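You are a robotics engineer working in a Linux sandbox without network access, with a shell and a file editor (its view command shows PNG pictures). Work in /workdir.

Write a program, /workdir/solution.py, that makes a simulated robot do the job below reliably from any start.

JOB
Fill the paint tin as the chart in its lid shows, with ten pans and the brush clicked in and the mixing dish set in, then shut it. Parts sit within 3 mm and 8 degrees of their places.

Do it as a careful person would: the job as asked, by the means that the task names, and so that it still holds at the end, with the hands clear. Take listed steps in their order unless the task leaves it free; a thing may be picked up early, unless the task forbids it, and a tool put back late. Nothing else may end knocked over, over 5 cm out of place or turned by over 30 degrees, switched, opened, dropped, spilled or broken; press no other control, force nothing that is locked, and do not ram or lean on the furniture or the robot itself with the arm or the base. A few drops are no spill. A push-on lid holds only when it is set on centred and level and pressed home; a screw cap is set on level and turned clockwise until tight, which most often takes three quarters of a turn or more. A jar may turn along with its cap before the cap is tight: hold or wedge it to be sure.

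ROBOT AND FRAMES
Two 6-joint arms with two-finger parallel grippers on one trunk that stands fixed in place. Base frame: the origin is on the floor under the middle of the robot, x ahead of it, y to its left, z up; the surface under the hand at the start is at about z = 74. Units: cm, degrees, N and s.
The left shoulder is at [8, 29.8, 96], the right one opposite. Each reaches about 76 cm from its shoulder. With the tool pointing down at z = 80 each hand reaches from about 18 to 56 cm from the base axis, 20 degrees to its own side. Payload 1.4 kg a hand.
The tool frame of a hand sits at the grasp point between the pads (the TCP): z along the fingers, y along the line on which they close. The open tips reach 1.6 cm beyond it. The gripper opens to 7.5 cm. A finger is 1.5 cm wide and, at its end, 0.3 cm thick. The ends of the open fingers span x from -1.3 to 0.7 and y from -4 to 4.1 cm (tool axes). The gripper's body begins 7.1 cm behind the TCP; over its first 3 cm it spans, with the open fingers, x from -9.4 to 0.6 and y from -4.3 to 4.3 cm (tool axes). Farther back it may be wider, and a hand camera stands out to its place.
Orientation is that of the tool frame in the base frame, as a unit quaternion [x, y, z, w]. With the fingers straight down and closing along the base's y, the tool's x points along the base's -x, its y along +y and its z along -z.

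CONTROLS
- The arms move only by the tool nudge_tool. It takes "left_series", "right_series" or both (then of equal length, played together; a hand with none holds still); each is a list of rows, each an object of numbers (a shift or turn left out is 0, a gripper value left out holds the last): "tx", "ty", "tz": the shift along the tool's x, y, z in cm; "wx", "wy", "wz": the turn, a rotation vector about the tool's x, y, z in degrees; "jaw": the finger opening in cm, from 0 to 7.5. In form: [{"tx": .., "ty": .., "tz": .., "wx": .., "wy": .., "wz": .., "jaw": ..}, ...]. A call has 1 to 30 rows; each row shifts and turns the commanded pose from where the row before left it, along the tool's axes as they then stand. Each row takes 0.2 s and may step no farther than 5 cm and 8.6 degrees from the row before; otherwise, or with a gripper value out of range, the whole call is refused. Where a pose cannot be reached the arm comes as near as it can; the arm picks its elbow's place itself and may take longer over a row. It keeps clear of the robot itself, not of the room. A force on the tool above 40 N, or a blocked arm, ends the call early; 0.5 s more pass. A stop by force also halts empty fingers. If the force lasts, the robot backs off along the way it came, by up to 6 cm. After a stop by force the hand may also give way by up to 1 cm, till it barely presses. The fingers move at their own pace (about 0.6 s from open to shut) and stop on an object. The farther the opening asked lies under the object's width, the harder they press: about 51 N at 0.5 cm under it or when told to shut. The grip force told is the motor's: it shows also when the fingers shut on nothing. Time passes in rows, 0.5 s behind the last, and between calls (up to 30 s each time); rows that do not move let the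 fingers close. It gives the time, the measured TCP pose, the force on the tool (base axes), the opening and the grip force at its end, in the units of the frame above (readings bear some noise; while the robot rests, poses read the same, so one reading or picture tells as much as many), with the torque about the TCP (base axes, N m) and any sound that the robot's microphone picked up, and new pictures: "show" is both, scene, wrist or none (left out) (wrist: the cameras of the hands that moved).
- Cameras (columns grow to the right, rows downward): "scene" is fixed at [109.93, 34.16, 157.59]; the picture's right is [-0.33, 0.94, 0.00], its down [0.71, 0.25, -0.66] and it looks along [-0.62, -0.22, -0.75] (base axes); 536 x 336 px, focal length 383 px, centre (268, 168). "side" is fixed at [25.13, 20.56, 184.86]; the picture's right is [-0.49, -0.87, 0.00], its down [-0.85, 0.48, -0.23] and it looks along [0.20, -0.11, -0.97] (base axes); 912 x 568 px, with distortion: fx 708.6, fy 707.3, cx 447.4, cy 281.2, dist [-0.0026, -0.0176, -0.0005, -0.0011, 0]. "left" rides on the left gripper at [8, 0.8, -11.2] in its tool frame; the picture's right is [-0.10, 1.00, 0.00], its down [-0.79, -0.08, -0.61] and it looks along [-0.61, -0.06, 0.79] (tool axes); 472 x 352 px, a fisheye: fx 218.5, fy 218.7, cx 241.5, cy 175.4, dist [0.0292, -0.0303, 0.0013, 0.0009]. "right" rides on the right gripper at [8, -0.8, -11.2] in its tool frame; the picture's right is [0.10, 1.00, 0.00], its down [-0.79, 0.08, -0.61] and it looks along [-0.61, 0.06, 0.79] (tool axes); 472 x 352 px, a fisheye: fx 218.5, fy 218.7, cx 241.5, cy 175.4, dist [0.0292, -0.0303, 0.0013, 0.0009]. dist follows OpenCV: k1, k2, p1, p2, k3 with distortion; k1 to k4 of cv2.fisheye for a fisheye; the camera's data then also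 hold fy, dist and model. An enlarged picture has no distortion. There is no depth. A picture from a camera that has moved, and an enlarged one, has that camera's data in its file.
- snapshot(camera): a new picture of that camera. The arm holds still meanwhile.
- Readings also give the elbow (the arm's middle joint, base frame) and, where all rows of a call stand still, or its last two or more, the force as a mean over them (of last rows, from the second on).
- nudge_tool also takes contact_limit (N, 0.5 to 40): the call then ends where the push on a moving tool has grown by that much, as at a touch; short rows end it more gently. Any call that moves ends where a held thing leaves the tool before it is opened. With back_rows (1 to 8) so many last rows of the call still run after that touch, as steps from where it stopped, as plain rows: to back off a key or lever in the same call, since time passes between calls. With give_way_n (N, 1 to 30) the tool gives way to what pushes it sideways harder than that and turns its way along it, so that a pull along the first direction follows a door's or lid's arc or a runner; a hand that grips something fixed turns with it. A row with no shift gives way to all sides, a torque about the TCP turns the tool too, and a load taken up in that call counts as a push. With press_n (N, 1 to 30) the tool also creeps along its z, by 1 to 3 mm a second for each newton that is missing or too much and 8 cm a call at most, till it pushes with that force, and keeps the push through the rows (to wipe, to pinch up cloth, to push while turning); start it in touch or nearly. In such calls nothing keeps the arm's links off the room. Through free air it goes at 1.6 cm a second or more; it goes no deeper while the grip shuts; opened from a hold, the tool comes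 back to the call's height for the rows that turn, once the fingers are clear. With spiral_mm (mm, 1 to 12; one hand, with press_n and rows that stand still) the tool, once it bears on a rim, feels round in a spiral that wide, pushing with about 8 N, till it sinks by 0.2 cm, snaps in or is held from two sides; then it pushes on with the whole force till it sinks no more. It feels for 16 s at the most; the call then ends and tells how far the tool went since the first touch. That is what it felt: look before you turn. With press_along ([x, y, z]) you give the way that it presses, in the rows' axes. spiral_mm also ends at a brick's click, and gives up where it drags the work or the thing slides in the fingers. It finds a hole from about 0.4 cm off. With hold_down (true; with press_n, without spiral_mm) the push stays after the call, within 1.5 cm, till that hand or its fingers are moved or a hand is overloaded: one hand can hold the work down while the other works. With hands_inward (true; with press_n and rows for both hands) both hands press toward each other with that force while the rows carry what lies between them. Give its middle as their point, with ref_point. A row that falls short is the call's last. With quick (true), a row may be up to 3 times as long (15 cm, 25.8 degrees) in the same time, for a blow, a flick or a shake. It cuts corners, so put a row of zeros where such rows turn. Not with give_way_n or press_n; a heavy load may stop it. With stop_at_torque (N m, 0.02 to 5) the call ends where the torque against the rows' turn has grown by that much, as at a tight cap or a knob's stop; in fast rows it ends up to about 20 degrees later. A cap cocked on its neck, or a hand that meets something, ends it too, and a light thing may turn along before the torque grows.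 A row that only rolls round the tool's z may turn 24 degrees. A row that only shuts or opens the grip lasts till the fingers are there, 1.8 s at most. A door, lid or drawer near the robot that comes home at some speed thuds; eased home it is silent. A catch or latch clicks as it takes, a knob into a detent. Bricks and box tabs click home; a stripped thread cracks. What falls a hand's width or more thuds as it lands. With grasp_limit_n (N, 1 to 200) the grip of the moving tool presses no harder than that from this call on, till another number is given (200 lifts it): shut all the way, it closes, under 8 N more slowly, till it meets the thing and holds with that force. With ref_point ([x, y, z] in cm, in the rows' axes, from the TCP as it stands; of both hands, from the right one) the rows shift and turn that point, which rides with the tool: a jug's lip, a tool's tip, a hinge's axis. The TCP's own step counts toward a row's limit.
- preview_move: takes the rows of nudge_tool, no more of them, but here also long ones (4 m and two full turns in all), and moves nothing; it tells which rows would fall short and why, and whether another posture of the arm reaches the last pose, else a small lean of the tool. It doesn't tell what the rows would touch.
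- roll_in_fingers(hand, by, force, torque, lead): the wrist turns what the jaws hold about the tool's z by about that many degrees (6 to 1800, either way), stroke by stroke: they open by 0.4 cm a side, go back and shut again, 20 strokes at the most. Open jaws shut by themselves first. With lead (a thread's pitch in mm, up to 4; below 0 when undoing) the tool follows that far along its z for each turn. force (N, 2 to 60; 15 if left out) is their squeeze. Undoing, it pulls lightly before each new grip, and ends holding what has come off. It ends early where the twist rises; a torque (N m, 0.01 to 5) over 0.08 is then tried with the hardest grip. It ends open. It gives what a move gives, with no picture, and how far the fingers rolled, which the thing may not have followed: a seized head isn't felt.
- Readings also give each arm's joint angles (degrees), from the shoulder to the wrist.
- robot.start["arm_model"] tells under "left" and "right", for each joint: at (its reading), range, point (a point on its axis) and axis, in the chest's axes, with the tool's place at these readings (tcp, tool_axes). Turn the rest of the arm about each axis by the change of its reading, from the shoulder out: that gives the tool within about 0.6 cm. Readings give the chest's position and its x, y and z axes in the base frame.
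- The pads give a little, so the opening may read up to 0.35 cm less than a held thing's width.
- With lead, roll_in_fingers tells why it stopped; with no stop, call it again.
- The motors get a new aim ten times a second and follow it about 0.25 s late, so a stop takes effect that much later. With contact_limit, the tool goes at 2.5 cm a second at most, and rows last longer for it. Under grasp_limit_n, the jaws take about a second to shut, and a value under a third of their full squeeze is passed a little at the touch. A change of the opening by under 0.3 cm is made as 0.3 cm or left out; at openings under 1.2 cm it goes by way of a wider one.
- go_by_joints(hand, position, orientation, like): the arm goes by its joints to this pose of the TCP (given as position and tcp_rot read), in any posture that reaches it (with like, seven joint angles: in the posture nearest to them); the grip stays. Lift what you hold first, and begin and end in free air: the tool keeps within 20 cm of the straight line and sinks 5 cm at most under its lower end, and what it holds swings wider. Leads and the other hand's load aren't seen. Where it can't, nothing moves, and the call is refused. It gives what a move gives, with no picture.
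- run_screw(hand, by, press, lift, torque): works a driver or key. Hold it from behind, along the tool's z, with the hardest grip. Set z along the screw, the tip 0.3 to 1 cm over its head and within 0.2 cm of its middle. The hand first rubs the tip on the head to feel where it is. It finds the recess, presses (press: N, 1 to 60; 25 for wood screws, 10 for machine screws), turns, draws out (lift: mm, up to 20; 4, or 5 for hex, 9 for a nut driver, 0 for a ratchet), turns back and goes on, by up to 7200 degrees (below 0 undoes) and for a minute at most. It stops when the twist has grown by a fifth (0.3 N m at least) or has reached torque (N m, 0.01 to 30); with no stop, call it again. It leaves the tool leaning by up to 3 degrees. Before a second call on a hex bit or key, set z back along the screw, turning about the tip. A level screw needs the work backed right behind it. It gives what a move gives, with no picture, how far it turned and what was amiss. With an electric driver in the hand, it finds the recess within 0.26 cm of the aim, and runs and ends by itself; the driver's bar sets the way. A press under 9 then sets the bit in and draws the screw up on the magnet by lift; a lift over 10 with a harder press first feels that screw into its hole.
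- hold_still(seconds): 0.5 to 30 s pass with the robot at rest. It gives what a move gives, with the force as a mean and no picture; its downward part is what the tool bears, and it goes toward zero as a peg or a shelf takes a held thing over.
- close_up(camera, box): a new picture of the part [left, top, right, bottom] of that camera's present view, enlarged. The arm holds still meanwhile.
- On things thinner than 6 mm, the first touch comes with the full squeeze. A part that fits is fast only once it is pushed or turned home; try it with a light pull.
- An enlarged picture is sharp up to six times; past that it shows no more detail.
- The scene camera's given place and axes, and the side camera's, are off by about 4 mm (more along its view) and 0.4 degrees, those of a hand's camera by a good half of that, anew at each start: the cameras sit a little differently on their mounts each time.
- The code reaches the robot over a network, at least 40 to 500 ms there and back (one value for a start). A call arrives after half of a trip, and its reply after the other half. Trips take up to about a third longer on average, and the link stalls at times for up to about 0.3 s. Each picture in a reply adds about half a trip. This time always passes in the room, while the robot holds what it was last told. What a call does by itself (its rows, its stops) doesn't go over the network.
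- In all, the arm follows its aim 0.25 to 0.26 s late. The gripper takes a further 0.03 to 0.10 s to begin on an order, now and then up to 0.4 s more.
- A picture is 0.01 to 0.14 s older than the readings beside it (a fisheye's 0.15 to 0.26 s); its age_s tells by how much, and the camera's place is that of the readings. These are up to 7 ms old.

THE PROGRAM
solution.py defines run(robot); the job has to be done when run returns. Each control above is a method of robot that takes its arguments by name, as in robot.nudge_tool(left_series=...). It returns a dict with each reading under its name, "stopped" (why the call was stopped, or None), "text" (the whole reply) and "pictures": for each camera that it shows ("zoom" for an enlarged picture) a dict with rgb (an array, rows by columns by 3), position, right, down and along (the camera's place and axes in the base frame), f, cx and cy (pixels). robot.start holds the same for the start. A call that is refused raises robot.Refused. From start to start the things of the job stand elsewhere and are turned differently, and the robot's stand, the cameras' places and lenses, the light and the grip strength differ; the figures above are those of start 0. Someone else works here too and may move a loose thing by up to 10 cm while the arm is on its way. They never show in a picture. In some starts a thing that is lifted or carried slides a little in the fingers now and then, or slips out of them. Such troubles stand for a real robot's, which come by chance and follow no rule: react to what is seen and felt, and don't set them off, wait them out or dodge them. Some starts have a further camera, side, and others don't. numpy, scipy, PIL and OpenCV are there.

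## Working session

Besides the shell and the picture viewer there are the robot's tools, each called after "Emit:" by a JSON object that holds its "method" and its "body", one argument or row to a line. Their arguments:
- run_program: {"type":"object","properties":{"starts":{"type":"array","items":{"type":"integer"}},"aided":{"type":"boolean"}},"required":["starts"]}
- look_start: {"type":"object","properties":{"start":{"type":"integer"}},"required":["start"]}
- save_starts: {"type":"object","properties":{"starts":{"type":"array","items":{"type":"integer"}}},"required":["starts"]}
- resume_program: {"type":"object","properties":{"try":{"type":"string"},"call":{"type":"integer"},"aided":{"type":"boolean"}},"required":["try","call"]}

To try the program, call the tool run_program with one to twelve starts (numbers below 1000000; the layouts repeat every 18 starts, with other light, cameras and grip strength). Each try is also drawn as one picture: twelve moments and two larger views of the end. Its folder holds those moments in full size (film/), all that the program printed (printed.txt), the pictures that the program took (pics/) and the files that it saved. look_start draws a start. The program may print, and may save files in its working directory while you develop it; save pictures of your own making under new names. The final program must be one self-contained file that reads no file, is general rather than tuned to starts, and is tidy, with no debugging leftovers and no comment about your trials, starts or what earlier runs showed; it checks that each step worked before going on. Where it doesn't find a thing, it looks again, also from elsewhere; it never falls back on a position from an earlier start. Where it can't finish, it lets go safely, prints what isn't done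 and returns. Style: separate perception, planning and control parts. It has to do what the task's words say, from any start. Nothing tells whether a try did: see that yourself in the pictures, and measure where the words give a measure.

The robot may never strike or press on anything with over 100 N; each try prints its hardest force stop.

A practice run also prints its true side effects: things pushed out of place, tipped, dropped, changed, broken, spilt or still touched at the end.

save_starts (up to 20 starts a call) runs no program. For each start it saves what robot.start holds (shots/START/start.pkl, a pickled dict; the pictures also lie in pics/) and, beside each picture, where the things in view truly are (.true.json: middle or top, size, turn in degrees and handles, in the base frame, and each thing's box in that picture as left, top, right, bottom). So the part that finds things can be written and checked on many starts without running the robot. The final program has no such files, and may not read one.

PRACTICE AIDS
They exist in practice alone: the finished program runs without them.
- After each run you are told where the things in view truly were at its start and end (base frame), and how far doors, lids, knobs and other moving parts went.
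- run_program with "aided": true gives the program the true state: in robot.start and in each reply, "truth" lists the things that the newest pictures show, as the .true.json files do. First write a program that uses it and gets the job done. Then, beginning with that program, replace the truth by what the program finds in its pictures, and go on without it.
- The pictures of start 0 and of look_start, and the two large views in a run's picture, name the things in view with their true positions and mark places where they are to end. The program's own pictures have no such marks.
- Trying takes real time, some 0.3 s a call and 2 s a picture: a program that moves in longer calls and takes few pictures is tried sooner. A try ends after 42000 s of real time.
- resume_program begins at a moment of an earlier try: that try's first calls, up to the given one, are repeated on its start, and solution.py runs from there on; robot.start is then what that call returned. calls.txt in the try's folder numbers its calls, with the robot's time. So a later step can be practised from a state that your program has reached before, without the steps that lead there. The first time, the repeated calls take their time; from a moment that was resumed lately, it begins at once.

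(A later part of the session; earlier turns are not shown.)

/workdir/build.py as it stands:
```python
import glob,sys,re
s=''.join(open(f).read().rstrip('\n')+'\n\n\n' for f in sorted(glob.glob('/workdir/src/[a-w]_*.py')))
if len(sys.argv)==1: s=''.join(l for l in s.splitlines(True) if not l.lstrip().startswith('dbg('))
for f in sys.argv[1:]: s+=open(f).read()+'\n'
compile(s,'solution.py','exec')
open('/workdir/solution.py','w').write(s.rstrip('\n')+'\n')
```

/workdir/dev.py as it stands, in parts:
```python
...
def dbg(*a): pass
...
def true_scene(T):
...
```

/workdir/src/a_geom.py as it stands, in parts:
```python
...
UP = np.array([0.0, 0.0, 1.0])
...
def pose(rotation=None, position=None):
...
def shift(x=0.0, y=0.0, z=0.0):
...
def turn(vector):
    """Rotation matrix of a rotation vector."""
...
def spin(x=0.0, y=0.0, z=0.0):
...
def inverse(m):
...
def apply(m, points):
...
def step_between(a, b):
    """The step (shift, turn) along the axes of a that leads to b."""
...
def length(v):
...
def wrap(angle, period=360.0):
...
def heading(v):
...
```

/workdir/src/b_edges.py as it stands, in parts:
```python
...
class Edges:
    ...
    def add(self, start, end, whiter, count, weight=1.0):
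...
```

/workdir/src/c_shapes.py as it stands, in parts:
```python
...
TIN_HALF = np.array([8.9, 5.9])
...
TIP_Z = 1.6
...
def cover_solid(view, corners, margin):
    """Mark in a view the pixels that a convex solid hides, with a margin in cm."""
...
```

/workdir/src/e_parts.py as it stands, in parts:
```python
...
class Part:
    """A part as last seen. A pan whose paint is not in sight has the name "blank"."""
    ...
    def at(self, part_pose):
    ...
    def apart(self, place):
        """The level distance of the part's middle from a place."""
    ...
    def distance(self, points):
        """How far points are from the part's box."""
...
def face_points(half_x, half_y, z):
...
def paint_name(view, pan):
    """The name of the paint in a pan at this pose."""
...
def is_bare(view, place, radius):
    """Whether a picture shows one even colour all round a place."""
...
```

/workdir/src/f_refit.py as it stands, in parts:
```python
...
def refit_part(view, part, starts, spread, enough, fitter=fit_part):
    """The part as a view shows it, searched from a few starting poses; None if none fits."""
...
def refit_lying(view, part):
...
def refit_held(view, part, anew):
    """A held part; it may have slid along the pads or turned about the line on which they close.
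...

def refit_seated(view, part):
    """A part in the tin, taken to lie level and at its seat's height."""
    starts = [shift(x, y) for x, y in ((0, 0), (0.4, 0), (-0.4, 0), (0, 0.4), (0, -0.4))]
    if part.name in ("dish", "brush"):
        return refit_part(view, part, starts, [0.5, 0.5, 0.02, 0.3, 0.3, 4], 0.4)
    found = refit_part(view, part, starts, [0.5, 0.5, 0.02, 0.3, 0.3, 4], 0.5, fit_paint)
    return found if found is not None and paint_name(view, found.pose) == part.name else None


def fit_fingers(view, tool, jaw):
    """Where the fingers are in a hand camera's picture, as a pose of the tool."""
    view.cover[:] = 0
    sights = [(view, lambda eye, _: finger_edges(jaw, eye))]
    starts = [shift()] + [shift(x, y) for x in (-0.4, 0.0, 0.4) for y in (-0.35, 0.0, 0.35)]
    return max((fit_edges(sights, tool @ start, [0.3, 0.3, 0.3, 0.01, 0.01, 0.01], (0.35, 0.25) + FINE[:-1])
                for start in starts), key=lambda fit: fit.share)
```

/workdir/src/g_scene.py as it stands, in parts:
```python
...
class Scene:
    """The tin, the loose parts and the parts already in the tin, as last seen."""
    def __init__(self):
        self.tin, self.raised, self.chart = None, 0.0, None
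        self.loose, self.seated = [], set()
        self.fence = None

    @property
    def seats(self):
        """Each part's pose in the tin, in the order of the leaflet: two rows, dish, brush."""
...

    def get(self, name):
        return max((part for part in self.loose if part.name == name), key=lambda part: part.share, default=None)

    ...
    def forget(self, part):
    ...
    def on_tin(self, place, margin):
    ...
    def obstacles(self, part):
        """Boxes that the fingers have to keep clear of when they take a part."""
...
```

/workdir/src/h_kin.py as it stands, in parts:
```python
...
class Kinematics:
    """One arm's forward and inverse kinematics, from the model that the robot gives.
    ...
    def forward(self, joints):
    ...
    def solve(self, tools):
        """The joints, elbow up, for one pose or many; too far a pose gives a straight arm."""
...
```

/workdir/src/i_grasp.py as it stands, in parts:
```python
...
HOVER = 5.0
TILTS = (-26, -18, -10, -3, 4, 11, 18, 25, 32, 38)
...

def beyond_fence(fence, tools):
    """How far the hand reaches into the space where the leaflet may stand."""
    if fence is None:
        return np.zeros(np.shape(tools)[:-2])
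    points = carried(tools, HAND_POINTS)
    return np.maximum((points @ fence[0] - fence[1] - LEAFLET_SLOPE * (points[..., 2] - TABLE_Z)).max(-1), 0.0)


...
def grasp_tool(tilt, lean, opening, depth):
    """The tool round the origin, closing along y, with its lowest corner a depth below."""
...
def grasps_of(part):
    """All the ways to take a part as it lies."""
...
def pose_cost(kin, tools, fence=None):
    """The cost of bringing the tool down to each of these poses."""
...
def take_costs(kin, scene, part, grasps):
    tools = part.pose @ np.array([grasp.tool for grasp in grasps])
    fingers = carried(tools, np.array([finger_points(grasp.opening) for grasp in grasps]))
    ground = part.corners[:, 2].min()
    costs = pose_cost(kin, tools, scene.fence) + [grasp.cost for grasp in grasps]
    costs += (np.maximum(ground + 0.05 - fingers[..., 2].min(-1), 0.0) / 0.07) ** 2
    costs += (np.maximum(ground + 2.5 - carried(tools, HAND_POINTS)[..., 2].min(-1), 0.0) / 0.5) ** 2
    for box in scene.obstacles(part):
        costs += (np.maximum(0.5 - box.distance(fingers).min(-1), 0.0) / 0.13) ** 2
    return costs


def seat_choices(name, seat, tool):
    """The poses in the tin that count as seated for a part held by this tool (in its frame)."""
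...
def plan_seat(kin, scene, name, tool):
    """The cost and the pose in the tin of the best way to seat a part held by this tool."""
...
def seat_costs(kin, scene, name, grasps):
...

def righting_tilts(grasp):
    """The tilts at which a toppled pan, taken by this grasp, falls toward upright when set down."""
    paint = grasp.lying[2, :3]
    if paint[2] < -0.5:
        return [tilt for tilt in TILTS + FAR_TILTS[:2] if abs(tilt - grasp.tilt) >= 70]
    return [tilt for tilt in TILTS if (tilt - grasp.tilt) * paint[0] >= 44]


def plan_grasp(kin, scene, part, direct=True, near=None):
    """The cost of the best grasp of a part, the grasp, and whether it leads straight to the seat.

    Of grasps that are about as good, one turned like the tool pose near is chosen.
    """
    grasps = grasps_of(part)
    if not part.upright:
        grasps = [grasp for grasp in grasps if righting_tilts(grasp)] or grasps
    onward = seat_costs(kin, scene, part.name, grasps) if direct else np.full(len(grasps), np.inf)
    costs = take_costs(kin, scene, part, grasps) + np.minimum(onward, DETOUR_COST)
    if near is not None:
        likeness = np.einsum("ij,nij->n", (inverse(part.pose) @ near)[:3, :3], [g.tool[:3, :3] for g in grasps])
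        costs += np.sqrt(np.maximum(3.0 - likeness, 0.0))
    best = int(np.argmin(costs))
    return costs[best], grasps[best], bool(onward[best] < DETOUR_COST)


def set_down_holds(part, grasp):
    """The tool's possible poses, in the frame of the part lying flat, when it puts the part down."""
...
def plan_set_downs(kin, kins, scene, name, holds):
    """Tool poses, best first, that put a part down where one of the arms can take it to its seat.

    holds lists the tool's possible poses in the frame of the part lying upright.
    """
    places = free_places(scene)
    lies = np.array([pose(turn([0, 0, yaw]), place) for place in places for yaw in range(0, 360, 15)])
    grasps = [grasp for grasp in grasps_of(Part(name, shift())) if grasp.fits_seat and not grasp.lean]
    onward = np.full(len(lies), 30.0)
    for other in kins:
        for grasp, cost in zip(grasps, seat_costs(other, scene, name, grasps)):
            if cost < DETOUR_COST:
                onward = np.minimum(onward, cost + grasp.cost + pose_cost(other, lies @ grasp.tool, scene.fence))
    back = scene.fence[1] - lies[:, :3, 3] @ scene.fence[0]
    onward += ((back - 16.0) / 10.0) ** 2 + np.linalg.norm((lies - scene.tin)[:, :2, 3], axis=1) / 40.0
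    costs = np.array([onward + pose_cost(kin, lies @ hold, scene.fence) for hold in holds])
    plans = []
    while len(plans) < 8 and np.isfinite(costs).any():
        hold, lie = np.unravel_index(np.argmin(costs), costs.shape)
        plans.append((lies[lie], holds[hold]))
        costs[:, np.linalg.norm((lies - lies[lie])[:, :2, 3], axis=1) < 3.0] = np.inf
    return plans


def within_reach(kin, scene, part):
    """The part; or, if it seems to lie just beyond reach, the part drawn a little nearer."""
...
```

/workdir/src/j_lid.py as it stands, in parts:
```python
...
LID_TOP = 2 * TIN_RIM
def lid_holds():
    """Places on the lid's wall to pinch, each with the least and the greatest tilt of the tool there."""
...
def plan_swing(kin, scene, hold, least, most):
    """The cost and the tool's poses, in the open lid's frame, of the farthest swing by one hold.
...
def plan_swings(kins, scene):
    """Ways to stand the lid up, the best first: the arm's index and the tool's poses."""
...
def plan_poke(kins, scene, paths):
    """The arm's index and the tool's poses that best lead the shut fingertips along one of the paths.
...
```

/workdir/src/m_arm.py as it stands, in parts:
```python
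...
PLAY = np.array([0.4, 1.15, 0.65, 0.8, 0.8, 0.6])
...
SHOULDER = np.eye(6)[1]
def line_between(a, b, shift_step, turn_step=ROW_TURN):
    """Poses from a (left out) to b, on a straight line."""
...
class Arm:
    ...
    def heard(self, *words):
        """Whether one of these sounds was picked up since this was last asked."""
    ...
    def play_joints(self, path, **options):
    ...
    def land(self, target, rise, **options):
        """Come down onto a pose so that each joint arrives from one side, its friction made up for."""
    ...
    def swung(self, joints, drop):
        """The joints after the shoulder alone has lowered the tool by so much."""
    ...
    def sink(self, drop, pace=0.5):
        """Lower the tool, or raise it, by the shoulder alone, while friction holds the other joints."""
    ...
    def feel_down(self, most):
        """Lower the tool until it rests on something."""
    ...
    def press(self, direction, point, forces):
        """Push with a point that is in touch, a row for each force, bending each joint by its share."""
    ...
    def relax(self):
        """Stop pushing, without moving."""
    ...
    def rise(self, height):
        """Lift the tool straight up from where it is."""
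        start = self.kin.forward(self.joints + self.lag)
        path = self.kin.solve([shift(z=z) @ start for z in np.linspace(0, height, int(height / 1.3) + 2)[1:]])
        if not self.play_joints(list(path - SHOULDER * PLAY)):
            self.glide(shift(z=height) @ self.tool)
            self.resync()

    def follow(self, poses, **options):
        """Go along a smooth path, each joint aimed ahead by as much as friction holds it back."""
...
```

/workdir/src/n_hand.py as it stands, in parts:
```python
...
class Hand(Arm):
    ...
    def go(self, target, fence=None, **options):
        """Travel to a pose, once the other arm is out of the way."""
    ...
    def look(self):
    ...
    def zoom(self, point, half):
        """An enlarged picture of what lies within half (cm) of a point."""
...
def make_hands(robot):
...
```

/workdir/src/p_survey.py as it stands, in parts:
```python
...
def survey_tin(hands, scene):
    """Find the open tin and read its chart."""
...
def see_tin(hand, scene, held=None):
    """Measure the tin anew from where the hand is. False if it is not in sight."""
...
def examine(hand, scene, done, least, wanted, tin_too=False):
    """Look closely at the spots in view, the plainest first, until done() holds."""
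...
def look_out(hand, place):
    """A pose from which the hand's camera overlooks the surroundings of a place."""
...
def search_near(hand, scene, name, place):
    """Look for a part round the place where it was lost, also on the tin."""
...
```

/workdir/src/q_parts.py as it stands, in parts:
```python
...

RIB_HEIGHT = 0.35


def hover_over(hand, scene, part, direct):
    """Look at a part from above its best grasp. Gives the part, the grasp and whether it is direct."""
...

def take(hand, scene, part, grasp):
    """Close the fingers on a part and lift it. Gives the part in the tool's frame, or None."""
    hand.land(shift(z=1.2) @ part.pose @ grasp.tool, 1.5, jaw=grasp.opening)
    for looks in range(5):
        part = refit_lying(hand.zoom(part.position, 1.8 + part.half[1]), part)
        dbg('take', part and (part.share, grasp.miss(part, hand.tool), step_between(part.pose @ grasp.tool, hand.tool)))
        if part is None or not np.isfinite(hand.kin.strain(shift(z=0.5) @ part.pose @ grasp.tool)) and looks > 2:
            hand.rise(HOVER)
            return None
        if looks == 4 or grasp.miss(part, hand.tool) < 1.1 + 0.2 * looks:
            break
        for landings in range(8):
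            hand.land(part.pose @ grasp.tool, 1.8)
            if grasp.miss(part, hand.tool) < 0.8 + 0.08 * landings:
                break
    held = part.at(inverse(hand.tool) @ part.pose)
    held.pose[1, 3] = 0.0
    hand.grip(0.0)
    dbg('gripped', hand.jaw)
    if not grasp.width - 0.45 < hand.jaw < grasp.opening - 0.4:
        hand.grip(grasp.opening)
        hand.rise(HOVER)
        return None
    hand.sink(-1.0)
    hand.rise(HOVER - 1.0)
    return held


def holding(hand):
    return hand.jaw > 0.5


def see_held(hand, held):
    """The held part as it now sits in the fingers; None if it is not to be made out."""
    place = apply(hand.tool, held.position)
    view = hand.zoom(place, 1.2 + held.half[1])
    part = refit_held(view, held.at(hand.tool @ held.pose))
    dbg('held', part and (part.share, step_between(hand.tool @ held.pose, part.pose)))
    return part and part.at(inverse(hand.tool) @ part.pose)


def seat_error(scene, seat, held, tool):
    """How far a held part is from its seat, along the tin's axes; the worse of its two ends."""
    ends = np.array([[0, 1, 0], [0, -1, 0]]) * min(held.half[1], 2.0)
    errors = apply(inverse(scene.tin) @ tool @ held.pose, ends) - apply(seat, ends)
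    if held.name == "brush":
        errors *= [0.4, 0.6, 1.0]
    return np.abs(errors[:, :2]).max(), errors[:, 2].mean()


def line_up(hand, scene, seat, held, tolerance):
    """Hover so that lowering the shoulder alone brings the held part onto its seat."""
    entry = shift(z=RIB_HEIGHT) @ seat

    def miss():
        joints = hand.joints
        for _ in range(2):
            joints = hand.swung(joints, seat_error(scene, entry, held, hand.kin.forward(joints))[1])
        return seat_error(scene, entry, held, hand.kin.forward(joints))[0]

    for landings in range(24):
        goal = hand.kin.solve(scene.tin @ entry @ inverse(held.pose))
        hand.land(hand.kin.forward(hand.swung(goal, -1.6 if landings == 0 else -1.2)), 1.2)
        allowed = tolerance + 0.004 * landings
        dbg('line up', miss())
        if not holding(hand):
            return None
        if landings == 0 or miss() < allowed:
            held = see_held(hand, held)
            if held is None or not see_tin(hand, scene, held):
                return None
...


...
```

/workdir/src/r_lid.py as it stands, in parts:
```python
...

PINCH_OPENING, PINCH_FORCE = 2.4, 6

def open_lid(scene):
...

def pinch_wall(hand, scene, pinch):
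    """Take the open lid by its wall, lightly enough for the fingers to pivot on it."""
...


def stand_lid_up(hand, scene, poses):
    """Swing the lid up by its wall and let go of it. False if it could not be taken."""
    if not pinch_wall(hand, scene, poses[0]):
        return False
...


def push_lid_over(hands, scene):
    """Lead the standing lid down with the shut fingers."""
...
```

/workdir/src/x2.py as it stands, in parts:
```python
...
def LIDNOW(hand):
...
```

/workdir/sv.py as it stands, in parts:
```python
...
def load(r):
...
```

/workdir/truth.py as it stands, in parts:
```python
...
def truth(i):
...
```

View /workdir/v/m.png

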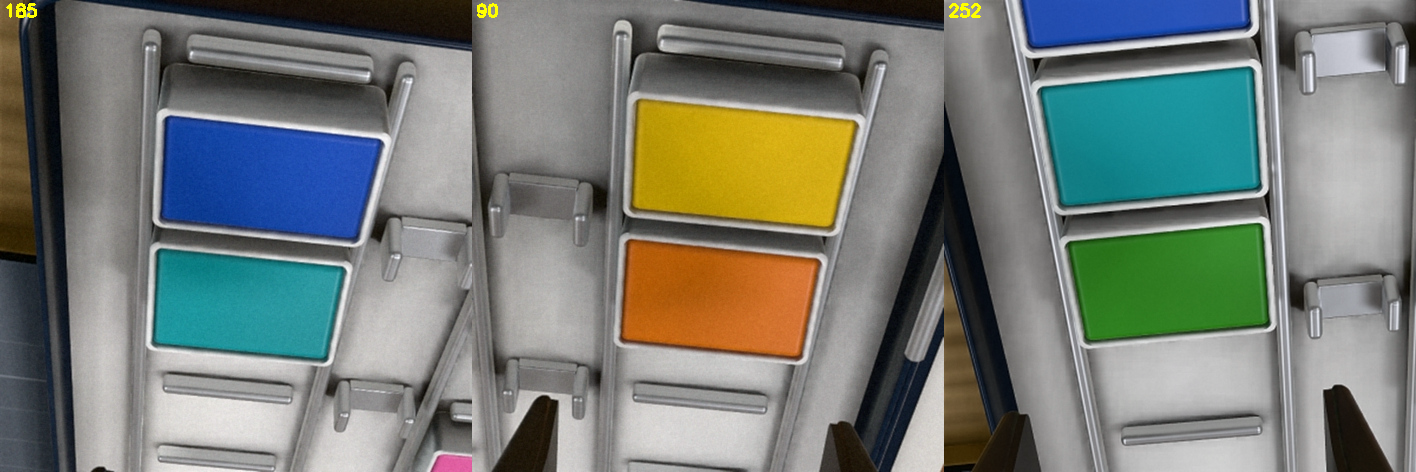

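```bash
cd /workdir && cat > ed.py <<'E'
def sub(f,a,b,n=1):
    p='/workdir/src/'+f; s=open(p).read(); assert s.count(a)>=1,(f,a); open(p,'w').write(s.replace(a,b) if n==0 else s.replace(a,b,n))
def cut(f,a,b,new):
    p='/workdir/src/'+f; s=open(p).read(); i=s.index(a); j=s.index(b,i) if b else len(s); open(p,'w').write(s[:i]+new+s[j:])
E
python3 - <<'E'
from ed import *
cut('f_refit.py','def refit_seated','def fit_fingers','''def refit_seated(view, part):
    """A part in the tin, taken to lie at about its seat's height."""
    starts = [shift(x, y) for x, y in ((0, 0), (0.4, 0), (-0.4, 0), (0, 0.4), (0, -0.4))]
    if part.name in ("dish", "brush"):
        return refit_part(view, part, starts, [0.5, 0.5, 0.02, 2, 2, 4], 0.4)
    found = refit_part(view, part, starts, [0.5, 0.5, 0.02, 2, 8, 4], 0.5, fit_paint)
    return found if found is not None and paint_name(view, found.pose) == part.name else None


''')
sub('m_arm.py','''        if not self.play_joints(list(path - SHOULDER * PLAY)):''','''        if not self.play_joints(np.vstack([path, path[-1]]) - SHOULDER * PLAY):''')
sub('g_scene.py','''        self.fence = None
''','''        self.fence, self.rest = None, None
        self.failures = []
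''')
sub('g_scene.py','''    def get(self, name):''','''    def with_tin(self, tin):
        other = copy.copy(self)
        other.tin = tin
        return other

    def get(self, name):''')
sub('i_grasp.py','''    for box in scene.obstacles(part):
        costs += (np.maximum(0.5 - box.distance(fingers).min(-1), 0.0) / 0.13) ** 2
''','''    for box in scene.obstacles(part):
        costs += (np.maximum(0.5 - box.distance(fingers).min(-1), 0.0) / 0.13) ** 2
    for failed in scene.failures:
        if part.apart(failed[:3, 3]) < 3.5:
            costs += np.maximum(2.5 - 4.0 * unlikeness(failed, tools), 0.0)
''')
sub('i_grasp.py','''def beyond_fence''','''def unlikeness(tool, tools):
    """About the angle, in radians, by which each of many poses is turned from a given one."""
    return np.sqrt(np.maximum(3.0 - np.sum(tool[:3, :3] * tools[..., :3, :3], axis=(-1, -2)), 0.0))


def beyond_fence''')
sub('i_grasp.py','''        likeness = np.einsum("ij,nij->n", (inverse(part.pose) @ near)[:3, :3], [g.tool[:3, :3] for g in grasps])
        costs += np.sqrt(np.maximum(3.0 - likeness, 0.0))
''','''        costs += unlikeness(near, part.pose @ np.array([grasp.tool for grasp in grasps]))
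''')
sub('i_grasp.py','''def righting_tilts''','''def seating_grasps(name):
    return [grasp for grasp in grasps_of(Part(name, shift())) if grasp.fits_seat and not grasp.lean]


def seating_cost(kins, scene, name):
    """How hard a part's seat is to reach for the arm that reaches it best."""
    return min(seat_costs(kin, scene, name, seating_grasps(name)).min() for kin in kins)


def righting_tilts''')
sub('i_grasp.py','''    grasps = [grasp for grasp in grasps_of(Part(name, shift())) if grasp.fits_seat and not grasp.lean]
    onward''','''    grasps = seating_grasps(name)
    onward''')
cut('q_parts.py','def take(','def holding','''def approach(hand, part, grasp):
    """Bring the open fingers round a part. Gives the part as last seen; None if they do not get there."""
    hand.land(shift(z=1.2) @ part.pose @ grasp.tool, 1.5, jaw=grasp.opening)
    for looks in range(5):
        part = refit_lying(hand.zoom(part.position, 1.8 + part.half[1]), part)
        dbg('take', part and (part.share, grasp.miss(part, hand.tool), step_between(part.pose @ grasp.tool, hand.tool)))
        if part is None or grasp.miss(part, hand.tool) < 1.1 + 0.25 * looks:
            return part
        if looks > 1 and grasp.miss(part, hand.tool) > 3.5:
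            break
        for landings in range(7):
            if not hand.land(part.pose @ grasp.tool, 1.8) or grasp.miss(part, hand.tool) < 0.8 + 0.1 * landings:
                break
    return None


def take(hand, part, grasp):
    """Close the fingers on a part and lift it. Gives the part in the tool's frame, or None."""
    part, held = approach(hand, part, grasp), None
    if part is not None:
        held = part.at(inverse(hand.tool) @ part.pose)
        held.pose[1, 3] = 0.0
        hand.grip(0.0)
        dbg('gripped', hand.jaw)
        if not grasp.width - 0.45 < hand.jaw < grasp.opening - 0.4:
            held = None
            hand.grip(grasp.opening)
    hand.sink(-1.0)
    hand.rise(HOVER - 1.0)
    return held


''')
cut('q_parts.py','def see_held','def seat_error','''def see_held(hand, held, anew=False):
    """The held part as it now sits in the fingers; None if it is not to be made out."""
    view = hand.zoom(apply(hand.tool, held.position), 1.2 + held.half[1])
    part = refit_held(view, held.at(hand.tool @ held.pose), anew)
    dbg('held', part and (part.share, step_between(hand.tool @ held.pose, part.pose)))
    return part and part.at(inverse(hand.tool) @ part.pose)


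''')
cut('q_parts.py','def line_up',None,'''def line_up(hand, scene, seat, held, anew):
    """Hover so that lowering the shoulder alone brings the held part onto its seat.

    Gives the part as it was last seen in the fingers, and whether it is lined up.
    """
    entry = shift(z=RIB_HEIGHT) @ seat

    def miss():
        joints = hand.joints
        for _ in range(2):
            joints = hand.swung(joints, seat_error(scene, entry, held, hand.kin.forward(joints))[1])
        return seat_error(scene, entry, held, hand.kin.forward(joints))[0]

    for landings in range(22):
        goal = hand.kin.solve(scene.tin @ entry @ inverse(held.pose))
        if not hand.land(hand.kin.forward(hand.swung(goal, -1.6 if landings == 0 else -1.2)), 1.2):
            break
        allowed = 0.05 + 0.004 * landings
        dbg('line up', miss())
        if landings % 7 == 0 or miss() < allowed:
            held = see_held(hand, held, anew and landings == 0) if holding(hand) else None
            if held is None or not see_tin(hand, scene, held):
                break
            if miss() < allowed + 0.015:
                return held, True
    return held, False


def press_home(hand, scene, point, most):
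    """Push into the tin ever harder, until a click is heard."""
    for force in range(6, most + 1, 5):
        if hand.heard(*CLICKS):
            return True
        if not hand.press(-scene.tin[:3, 2], apply(hand.tool, point), [force - 3, force - 1, force, force]):
            break
        dbg('press', force, hand.force, hand.sounds)
    return hand.heard(*CLICKS)


def let_go(hand, room):
    hand.relax()
    hand.grip(min(hand.jaw + room, 7.5))
    hand.sink(-1.2)
    hand.rise(HOVER - 1.2)


def hover_over_seat(hand, scene, held):
    """Bring a held part over its seat, wherever the tin has got to. Gives the seat, or None."""
    for moves in range(4):
        cost, seat = plan_seat(hand.kin, scene, held.name, inverse(held.pose))
        above = shift(z=HOVER - 1.0) @ scene.tin @ seat @ inverse(held.pose)
        gap = step_between(hand.tool, above)
        if not np.isfinite(cost) or not holding(hand):
            break
        if moves and length(gap[:3]) < 3.5 and length(gap[3:]) < 16.0:
            return seat
        hand.go(above, scene.fence)
        if not see_tin(hand, scene, held):
            hand.go(look_out(hand, scene.tin[:3, 3]), scene.fence)
            if not see_tin(hand, scene, held):
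                break
    return None


def seat_part(hand, scene, held):
    """Bring a held part into its seat and let go. Gives whether it clicked; None if it is not in."""
    seat = hover_over_seat(hand, scene, held)
    for attempt in range(7):
        if seat is None:
            break
        held, lined_up = line_up(hand, scene, seat, held, attempt % 3 == 2)
        if held is None:
            break
        if not lined_up:
            hand.rise(2.0)
            seat = hover_over_seat(hand, scene, held) if attempt < 2 else None
            continue
        hand.heard()
        hand.sink(seat_error(scene, seat, held, hand.tool)[1] + 0.3)
        see_tin(hand, scene, held)
        aside, height = seat_error(scene, seat, held, hand.tool)
        dbg('sunk', aside, height, hand.force, hand.sounds)
        clicked = hand.heard(*CLICKS)
        if clicked or aside < 0.16 and height < 0.3 or aside < 0.1:
            clicked = clicked or press_home(hand, scene, held.position, 6 if held.name == "dish" else 26)
            let_go(hand, 0.45 if held.name == "brush" else 0.6)
            return clicked
        hand.relax()
        hand.sink(-2.0)
    return None


def is_seated(hand, scene, name):
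    """Whether a part is seen in its seat."""
    seat = scene.tin @ scene.seats[name]
    part = refit_seated(hand.zoom(seat[:3, 3], 1.8 + Part(name, seat).half[1]), Part(name, seat))
    error = None if part is None else step_between(seat, part.pose)
    dbg('seated', name, part and (part.share, error))
    return part is not None and np.abs(error[:2]).max() < 0.45 and abs(error[5]) < 7.0


def poke(hands, scene, point, see, tolerance):
    """Press on a point of the tin with the shut fingertips. see(hand) measures the tin anew.

    Gives the hand, and whether a click was heard.
    """
    index, poses = plan_poke([hand.kin for hand in hands], scene, [[point + UP * z for z in (HOVER, 0.9, 0.0)]])
    hand = hands[index]
    hand.go(scene.tin @ poses[0], scene.fence, jaw=0.0)
    see(hand)
    for landings in range(10):
        if not hand.land(scene.tin @ poses[1], 1.2) or not see(hand):
            break
        joints = hand.swung(hand.joints, (hand.tool - scene.tin @ poses[2])[2, 3])
        miss = length((inverse(scene.tin) @ hand.kin.forward(joints) - poses[2])[:2, 3])
        dbg('poke', miss)
        if miss < tolerance:
            hand.heard()
            hand.feel_down(2.5)
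            clicked = press_home(hand, scene, [0, 0, TIP_Z], 41)
            hand.relax()
            hand.rise(HOVER)
            return hand, clicked
        poses[1, :2, 3] -= 0.3 * (inverse(scene.tin) @ hand.kin.forward(joints) - poses[2])[:2, 3]
    hand.rise(HOVER - 1.0)
    return hand, False


def click_in(hands, scene, name):
    """Press from above on a part that lies in its seat, until it clicks. Gives whether it did."""
    part = Part(name, scene.seats[name])
    for offset in (-0.9, -2.4, 0.6) if name == "brush" else (0.0, 0.6, -0.6):
        point = apply(part.pose, [0, offset, 0]) + UP * (part.half[2] + 0.15)
        if poke(hands, scene, point, lambda hand: see_tin(hand, scene), 0.2 if name == "brush" else 0.3)[1]:
            return True
    return False


def set_down(hand, scene, held, holds):
    """Put a held part down on a bare place from where it can be taken better."""
    kins = [hand.kin, hand.partner.kin]
    for lie, hold in plan_set_downs(hand.kin, kins, scene, held.name, holds):
        hand.go(shift(z=HOVER) @ lie @ hold, scene.fence)
        if not holding(hand):
            return
        view = hand.look()
        cover_solid(view, apply(hand.tool, held.corners), 0.4)
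        if is_bare(view, lie[:3, 3], 1.3 + held.half[1]):
            break
    hand.land(shift(z=-3.0) @ hand.command, 1.2)
    hand.feel_down(5.0)
    place = hand.tool @ inverse(hold)
    dbg('set down', place[:3, 3], hand.force)
    let_go(hand, 1.6)
    scene.loose.append(held.at(place))


def place_part(hands, scene, part):
    """One attempt to bring a part to its seat, or nearer to it."""
    hand = min(hands, key=lambda hand: plan_grasp(hand.kin, scene, within_reach(hand.kin, scene, part))[0])
    plan = hover_over(hand, scene, part, True)
    if plan is None:
        search_near(hand, scene, part.name, part.position)
        return
    part, grasp, direct = plan
    held = take(hand, part, grasp)
    if held is None:
        scene.failures.append(part.pose @ grasp.tool)
        return
    scene.forget(part)
    if part.name == "brush" and scene.rest is None:
        scene.rest = part.position
    clicked = seat_part(hand, scene, held) if direct else None
    if clicked is not None:
        seen = see_tin(hand, scene) and is_seated(hand, scene, part.name)
        if seen and not clicked and part.name != "dish":
            clicked = click_in(hands, scene, part.name)
        dbg('DONE', part.name, seen, clicked)
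        if clicked or seen and part.name == "dish":
            scene.seated.add(part.name)
            return
    elif holding(hand):
        hand.rise(2.0)
        set_down(hand, scene, held, set_down_holds(part, grasp))
    if scene.get(part.name) is None:
        search_near(hand, scene, part.name, hand.tool[:3, 3])
''')
sub('q_parts.py','RIB_HEIGHT = 0.35\n','RIB_HEIGHT = 0.35\nCLICKS = ("snap", "click")\n')
E
cat >> src/j_lid.py <<'E'


def swing_cost(kins, scene):
    return min(plan_swing(kin, scene, *hold)[0] for kin in kins for hold in lid_holds())


def footprint(tin):
    """Points all over the open tin."""
    return apply(tin @ shift(y=TIN_HALF[1]), face_points(TIN_HALF[0], 2 * TIN_HALF[1], 0.0))


def crowding(scene, tin):
    """A cost for what lies in the way of the tin, if it is drawn to this pose."""
    points = np.concatenate([footprint(m) for m in line_between(scene.tin, tin, 1.5)])
    things = [(part.position, 2.2 + part.half[1]) for part in scene.loose if part.name != "blank"]
    things += [] if scene.rest is None else [(scene.rest, 6.5)]
    cost = sum(max(room - np.linalg.norm((points - place)[:, :2], axis=1).min(), 0.0) for place, room in things)
    before, after = (scene.fence[1] - footprint(m) @ scene.fence[0] for m in (scene.tin, tin))
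    return 12.0 * (cost + max(after.max() - max(before.max(), 42.0), 0.0) + max(min(before.min(), 2.0) - after.min(), 0.0))


def plan_drag(kins, scene, judge):
    """How to draw the tin to where judge(scene) gives a lower cost; None if there is no such way.

    Gives the arm's index, the tool's pose on a wall in the tin's frame, and the tin's new pose.
    """
    holds = [shift(x, -5.75, 0.55) @ spin(z=yaw) for x in (-4.5, 4.5) for yaw in (0, 180)]
    holds += [shift(8.75, 0, 0.55) @ spin(z=yaw) for yaw in (-90, 90)] + [hold for hold, _, _ in lid_holds()]
    pinches = np.array([hold @ grasp_tool(tilt, 0, 0.3, 0.0) for hold in holds for tilt in TILTS])
    effort = np.tile(np.square(TILTS) / 600.0, len(holds)) + 2.0 * (pinches[:, 1, 3] > 5.9)
    middle = pose(position=apply(scene.tin, [0, 5.9, 0]))
    best, plan = judge(scene), None
    for x, y, yaw in itertools.product((0, -4.5, 4.5, -9, 9), (0, -4.5, 4.5, -9, 9), (0, -28, 28, -56, 56)):
        goal = shift(x, y) @ middle @ spin(z=yaw) @ inverse(middle) @ scene.tin
        tools = np.array([scene.tin] + line_between(scene.tin, goal, 5.0, 20.0))[:, None] @ pinches
        costs = np.array([pose_cost(kin, tools, scene.fence).max(0) for kin in kins]) + effort
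        cost = costs.min() + crowding(scene, goal) + (x * x + y * y) / 10.0 + yaw * yaw / 300.0
        if cost < best:
            cost += judge(scene.with_tin(goal))
            index, pinch = np.unravel_index(np.argmin(costs), costs.shape)
            if cost < best and (x or y or yaw):
                best, plan = cost, (index, pinches[pinch], goal)
    return plan
E
python3 - <<'E'
from ed import *
cut('r_lid.py','def pinch_wall','def stand_lid_up','''def pinch_wall(hand, scene, pinch, force):
    """Take the lid or the base by its wall. False if that fails, or if the tin has moved meanwhile."""
    def tray():
        return open_lid(scene) if pinch[1, 3] > TIN_HALF[1] else scene.tin

    planned = tray() @ pinch
    hand.go(shift(z=HOVER) @ planned, scene.fence, jaw=PINCH_OPENING)
    if not see_tin(hand, scene) or length((tray() @ pinch - planned)[:2, 3]) > 3.5:
        return False
    for height in (1.3,) + (0.05,) * 9:
        if not hand.land(shift(z=height) @ tray() @ pinch, 1.8) or not see_tin(hand, scene):
            break
        error = (inverse(tray()) @ hand.tool - pinch)[:3, 3]
        dbg('pinch', error)
        if error[2] < 0.14 and length(error[:2]) < 0.45:
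            hand.grip(0.0, grasp_limit_n=force)
            dbg('pinched', hand.jaw)
            return True
    hand.rise(HOVER)
    return False


def move_tin(hands, scene, judge):
    """Draw the tin by its wall to where judge(scene) gives a lower cost."""
    look_round_tin(hands, scene)
    plan = plan_drag([hand.kin for hand in hands], scene, judge)
    dbg('drag', plan and (plan[0], plan[1][:3, 3], step_between(scene.tin, plan[2])))
    if plan is None:
        return
    hand, pinch, goal = hands[plan[0]], plan[1], plan[2]
    if pinch_wall(hand, scene, pinch, 200):
        grip = inverse(scene.tin) @ hand.tool
        goal = pose(goal[:3, :3] @ inverse(plan[3])[:3, :3], [*goal[:2, 3], scene.tin[2, 3]]) if 0 else goal
        start = shift(z=0.4) @ scene.tin
        swing = turn([0, 0, wrap(heading(goal[:3, 0]) - heading(start[:3, 0]))])
        end = pose(swing @ start[:3, :3], [*goal[:2, 3], start[2, 3]])
        hand.follow([m @ grip for m in [start] + line_between(start, end, 0.6, 3.0)])
        hand.sink(0.6)
        scene.tin = hand.tool @ inverse(grip)
        let_go(hand, 1.4)
        see_tin(hand, scene)


''')
sub('r_lid.py',"        goal = pose(goal[:3, :3] @ inverse(plan[3])[:3, :3], [*goal[:2, 3], scene.tin[2, 3]]) if 0 else goal\n","")
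sub('r_lid.py','pinch_wall(hand, scene, poses[0])','pinch_wall(hand, scene, poses[0], PINCH_FORCE)')
sub('r_lid.py','PINCH_OPENING, PINCH_FORCE = 2.4, 6','PINCH_OPENING, PINCH_FORCE = 1.8, 6')
s=open('src/p_survey.py').read()
s+='''

def look_round_tin(hands, scene):
    """Measure the tin anew, and take in what lies near it. False if it is nowhere to be found."""
    middle = apply(scene.tin, [0, 5.9, 0])
    hand = min(hands, key=lambda hand: length(middle - hand.kin.shoulder))
    hand.go(look_out(hand, middle), scene.fence, jaw=7.5)
    if not see_tin(hand, scene):
        return survey_tin(hands, scene)
    examine(hand, scene, lambda: False, 3.5, lambda spot: scene.on_tin(spot, 12.0)
            and all(part.distance(spot) > 2.0 for part in scene.loose))
    return True
'''
open('src/p_survey.py','w').write(s)
E
cat > t31.py <<'E'
from dev import *
import time
st=pickle.load(open('shots/3/start.pkl','rb'))
K=[Kinematics(st,h) for h in('left','right')]
for s in range(18):
  for d in ((0,0),(7,0)):
    sc=true_scene(truth(s)); t0=time.time(); sc.tin=shift(*d)@sc.tin
    sc.rest=sc.get('brush').position; sc.loose=[p for p in sc.loose if p.name in('white','grey')]
    c=swing_cost(K,sc)
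    if c<50: continue
    p=plan_drag(K,sc,lambda s:swing_cost(K,s))
    print(s,d,round(c,0),p and (p[0],p[1][:2,3].round(),(p[2]-sc.tin)[:2,3].round(),step_between(sc.tin,p[2])[5].round(),round(swing_cost(K,sc.with_tin(p[2])))),'%.1fs'%(time.time()-t0),max(seating_cost(K,sc,n) for n in sc.seats).round(1))
E
python3 t31.py
```

```text
7 (0, 0) 73.0 (np.int64(0), array([ 5., -6.]), array([2., 5.]), np.float64(56.0), 9) 6.6s 0.1
7 (7, 0) 75.0 (np.int64(0), array([9., 0.]), array([-2.,  5.]), np.float64(56.0), 9) 6.2s 1.3
8 (0, 0) 77.0 (np.int64(0), array([9., 0.]), array([2., 5.]), np.float64(56.0), 8) 6.9s 0.3
8 (7, 0) 125.0 (np.int64(0), array([9., 0.]), array([2., 5.]), np.float64(56.0), 10) 5.3s 2.4
9 (0, 0) 77.0 (np.int64(0), array([9., 0.]), array([-3.,  5.]), np.float64(56.0), 9) 7.6s 1.9
9 (7, 0) 326.0 (np.int64(0), array([9., 0.]), array([-7.,  5.]), np.float64(56.0), 9) 7.2s inf
10 (7, 0) 73.0 (np.int64(0), array([9., 0.]), array([-3.,  5.]), np.float64(56.0), 9) 7.5s 0.3
12 (0, 0) 68.0 (np.int64(0), array([ 5., -6.]), array([2., 5.]), np.float64(56.0), 8) 6.9s 0.0
12 (7, 0) 121.0 (np.int64(0), array([9., 0.]), array([-3.,  5.]), np.float64(56.0), 8) 7.7s 0.9
13 (0, 0) 76.0 (np.int64(0), array([9., 0.]), array([2., 5.]), np.float64(56.0), 9) 7.2s 0.3
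13 (7, 0) 125.0 (np.int64(0), array([9., 0.]), array([-3.,  5.]), np.float64(56.0), 9) 7.8s 3.0
14 (0, 0) 110.0 (np.int64(0), array([9., 0.]), array([-2.,  2.]), np.float64(28.0), 9) 4.5s 0.7
14 (7, 0) 74.0 (np.int64(0), array([9., 0.]), array([-6.,  2.]), np.float64(28.0), 10) 5.6s inf
16 (7, 0) inf (np.int64(0), array([-5., -6.]), array([-2., -5.]), np.float64(56.0), 10) 6.0s inf
```

```bash
cd /workdir && cat > e.py <<'E'
def run(robot):
    hands, scene = make_hands(robot), Scene()
    survey_tin(hands, scene)
    kins=[h.kin for h in hands]
    scene.fence=(np.array([1.,0,0]),70.)
    fails=0
    for k in range(5):
        if swing_cost(kins,scene)>115 or fails>0: move_tin(hands,scene,lambda s:swing_cost(kins,s)); dbg('moved',LIDNOW(hands[0]))
        index,poses=plan_swings(kins,scene)[0]
        hand=hands[index]; dbg('plan',index,len(poses),poses[0][:3,3])
        if not stand_lid_up(hand,scene,poses): continue
        if LIDNOW(hand)[0]>20: break
        fails+=1
    hand=push_lid_over(hands,scene); hand.look(); hand.zoom(scene.tin[:3,3]+2.6*UP,11)
    def see(h): h.look(); dbg('data',dict(tin=scene.tin)); return True
    hand,c=poke(hands,scene,np.array([0,-4.8,LID_TOP]),see,.4)
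    dbg('END',c,LIDNOW(hand),scene.tin[:3,3])
    hand.go(look_out(hand,scene.tin[:3,3]),scene.fence,jaw=7.5); see(hand); hand.zoom(scene.tin[:3,3]+2.6*UP,11)
E
python3 build.py e.py src/x2.py
```

```text
(no output)
```

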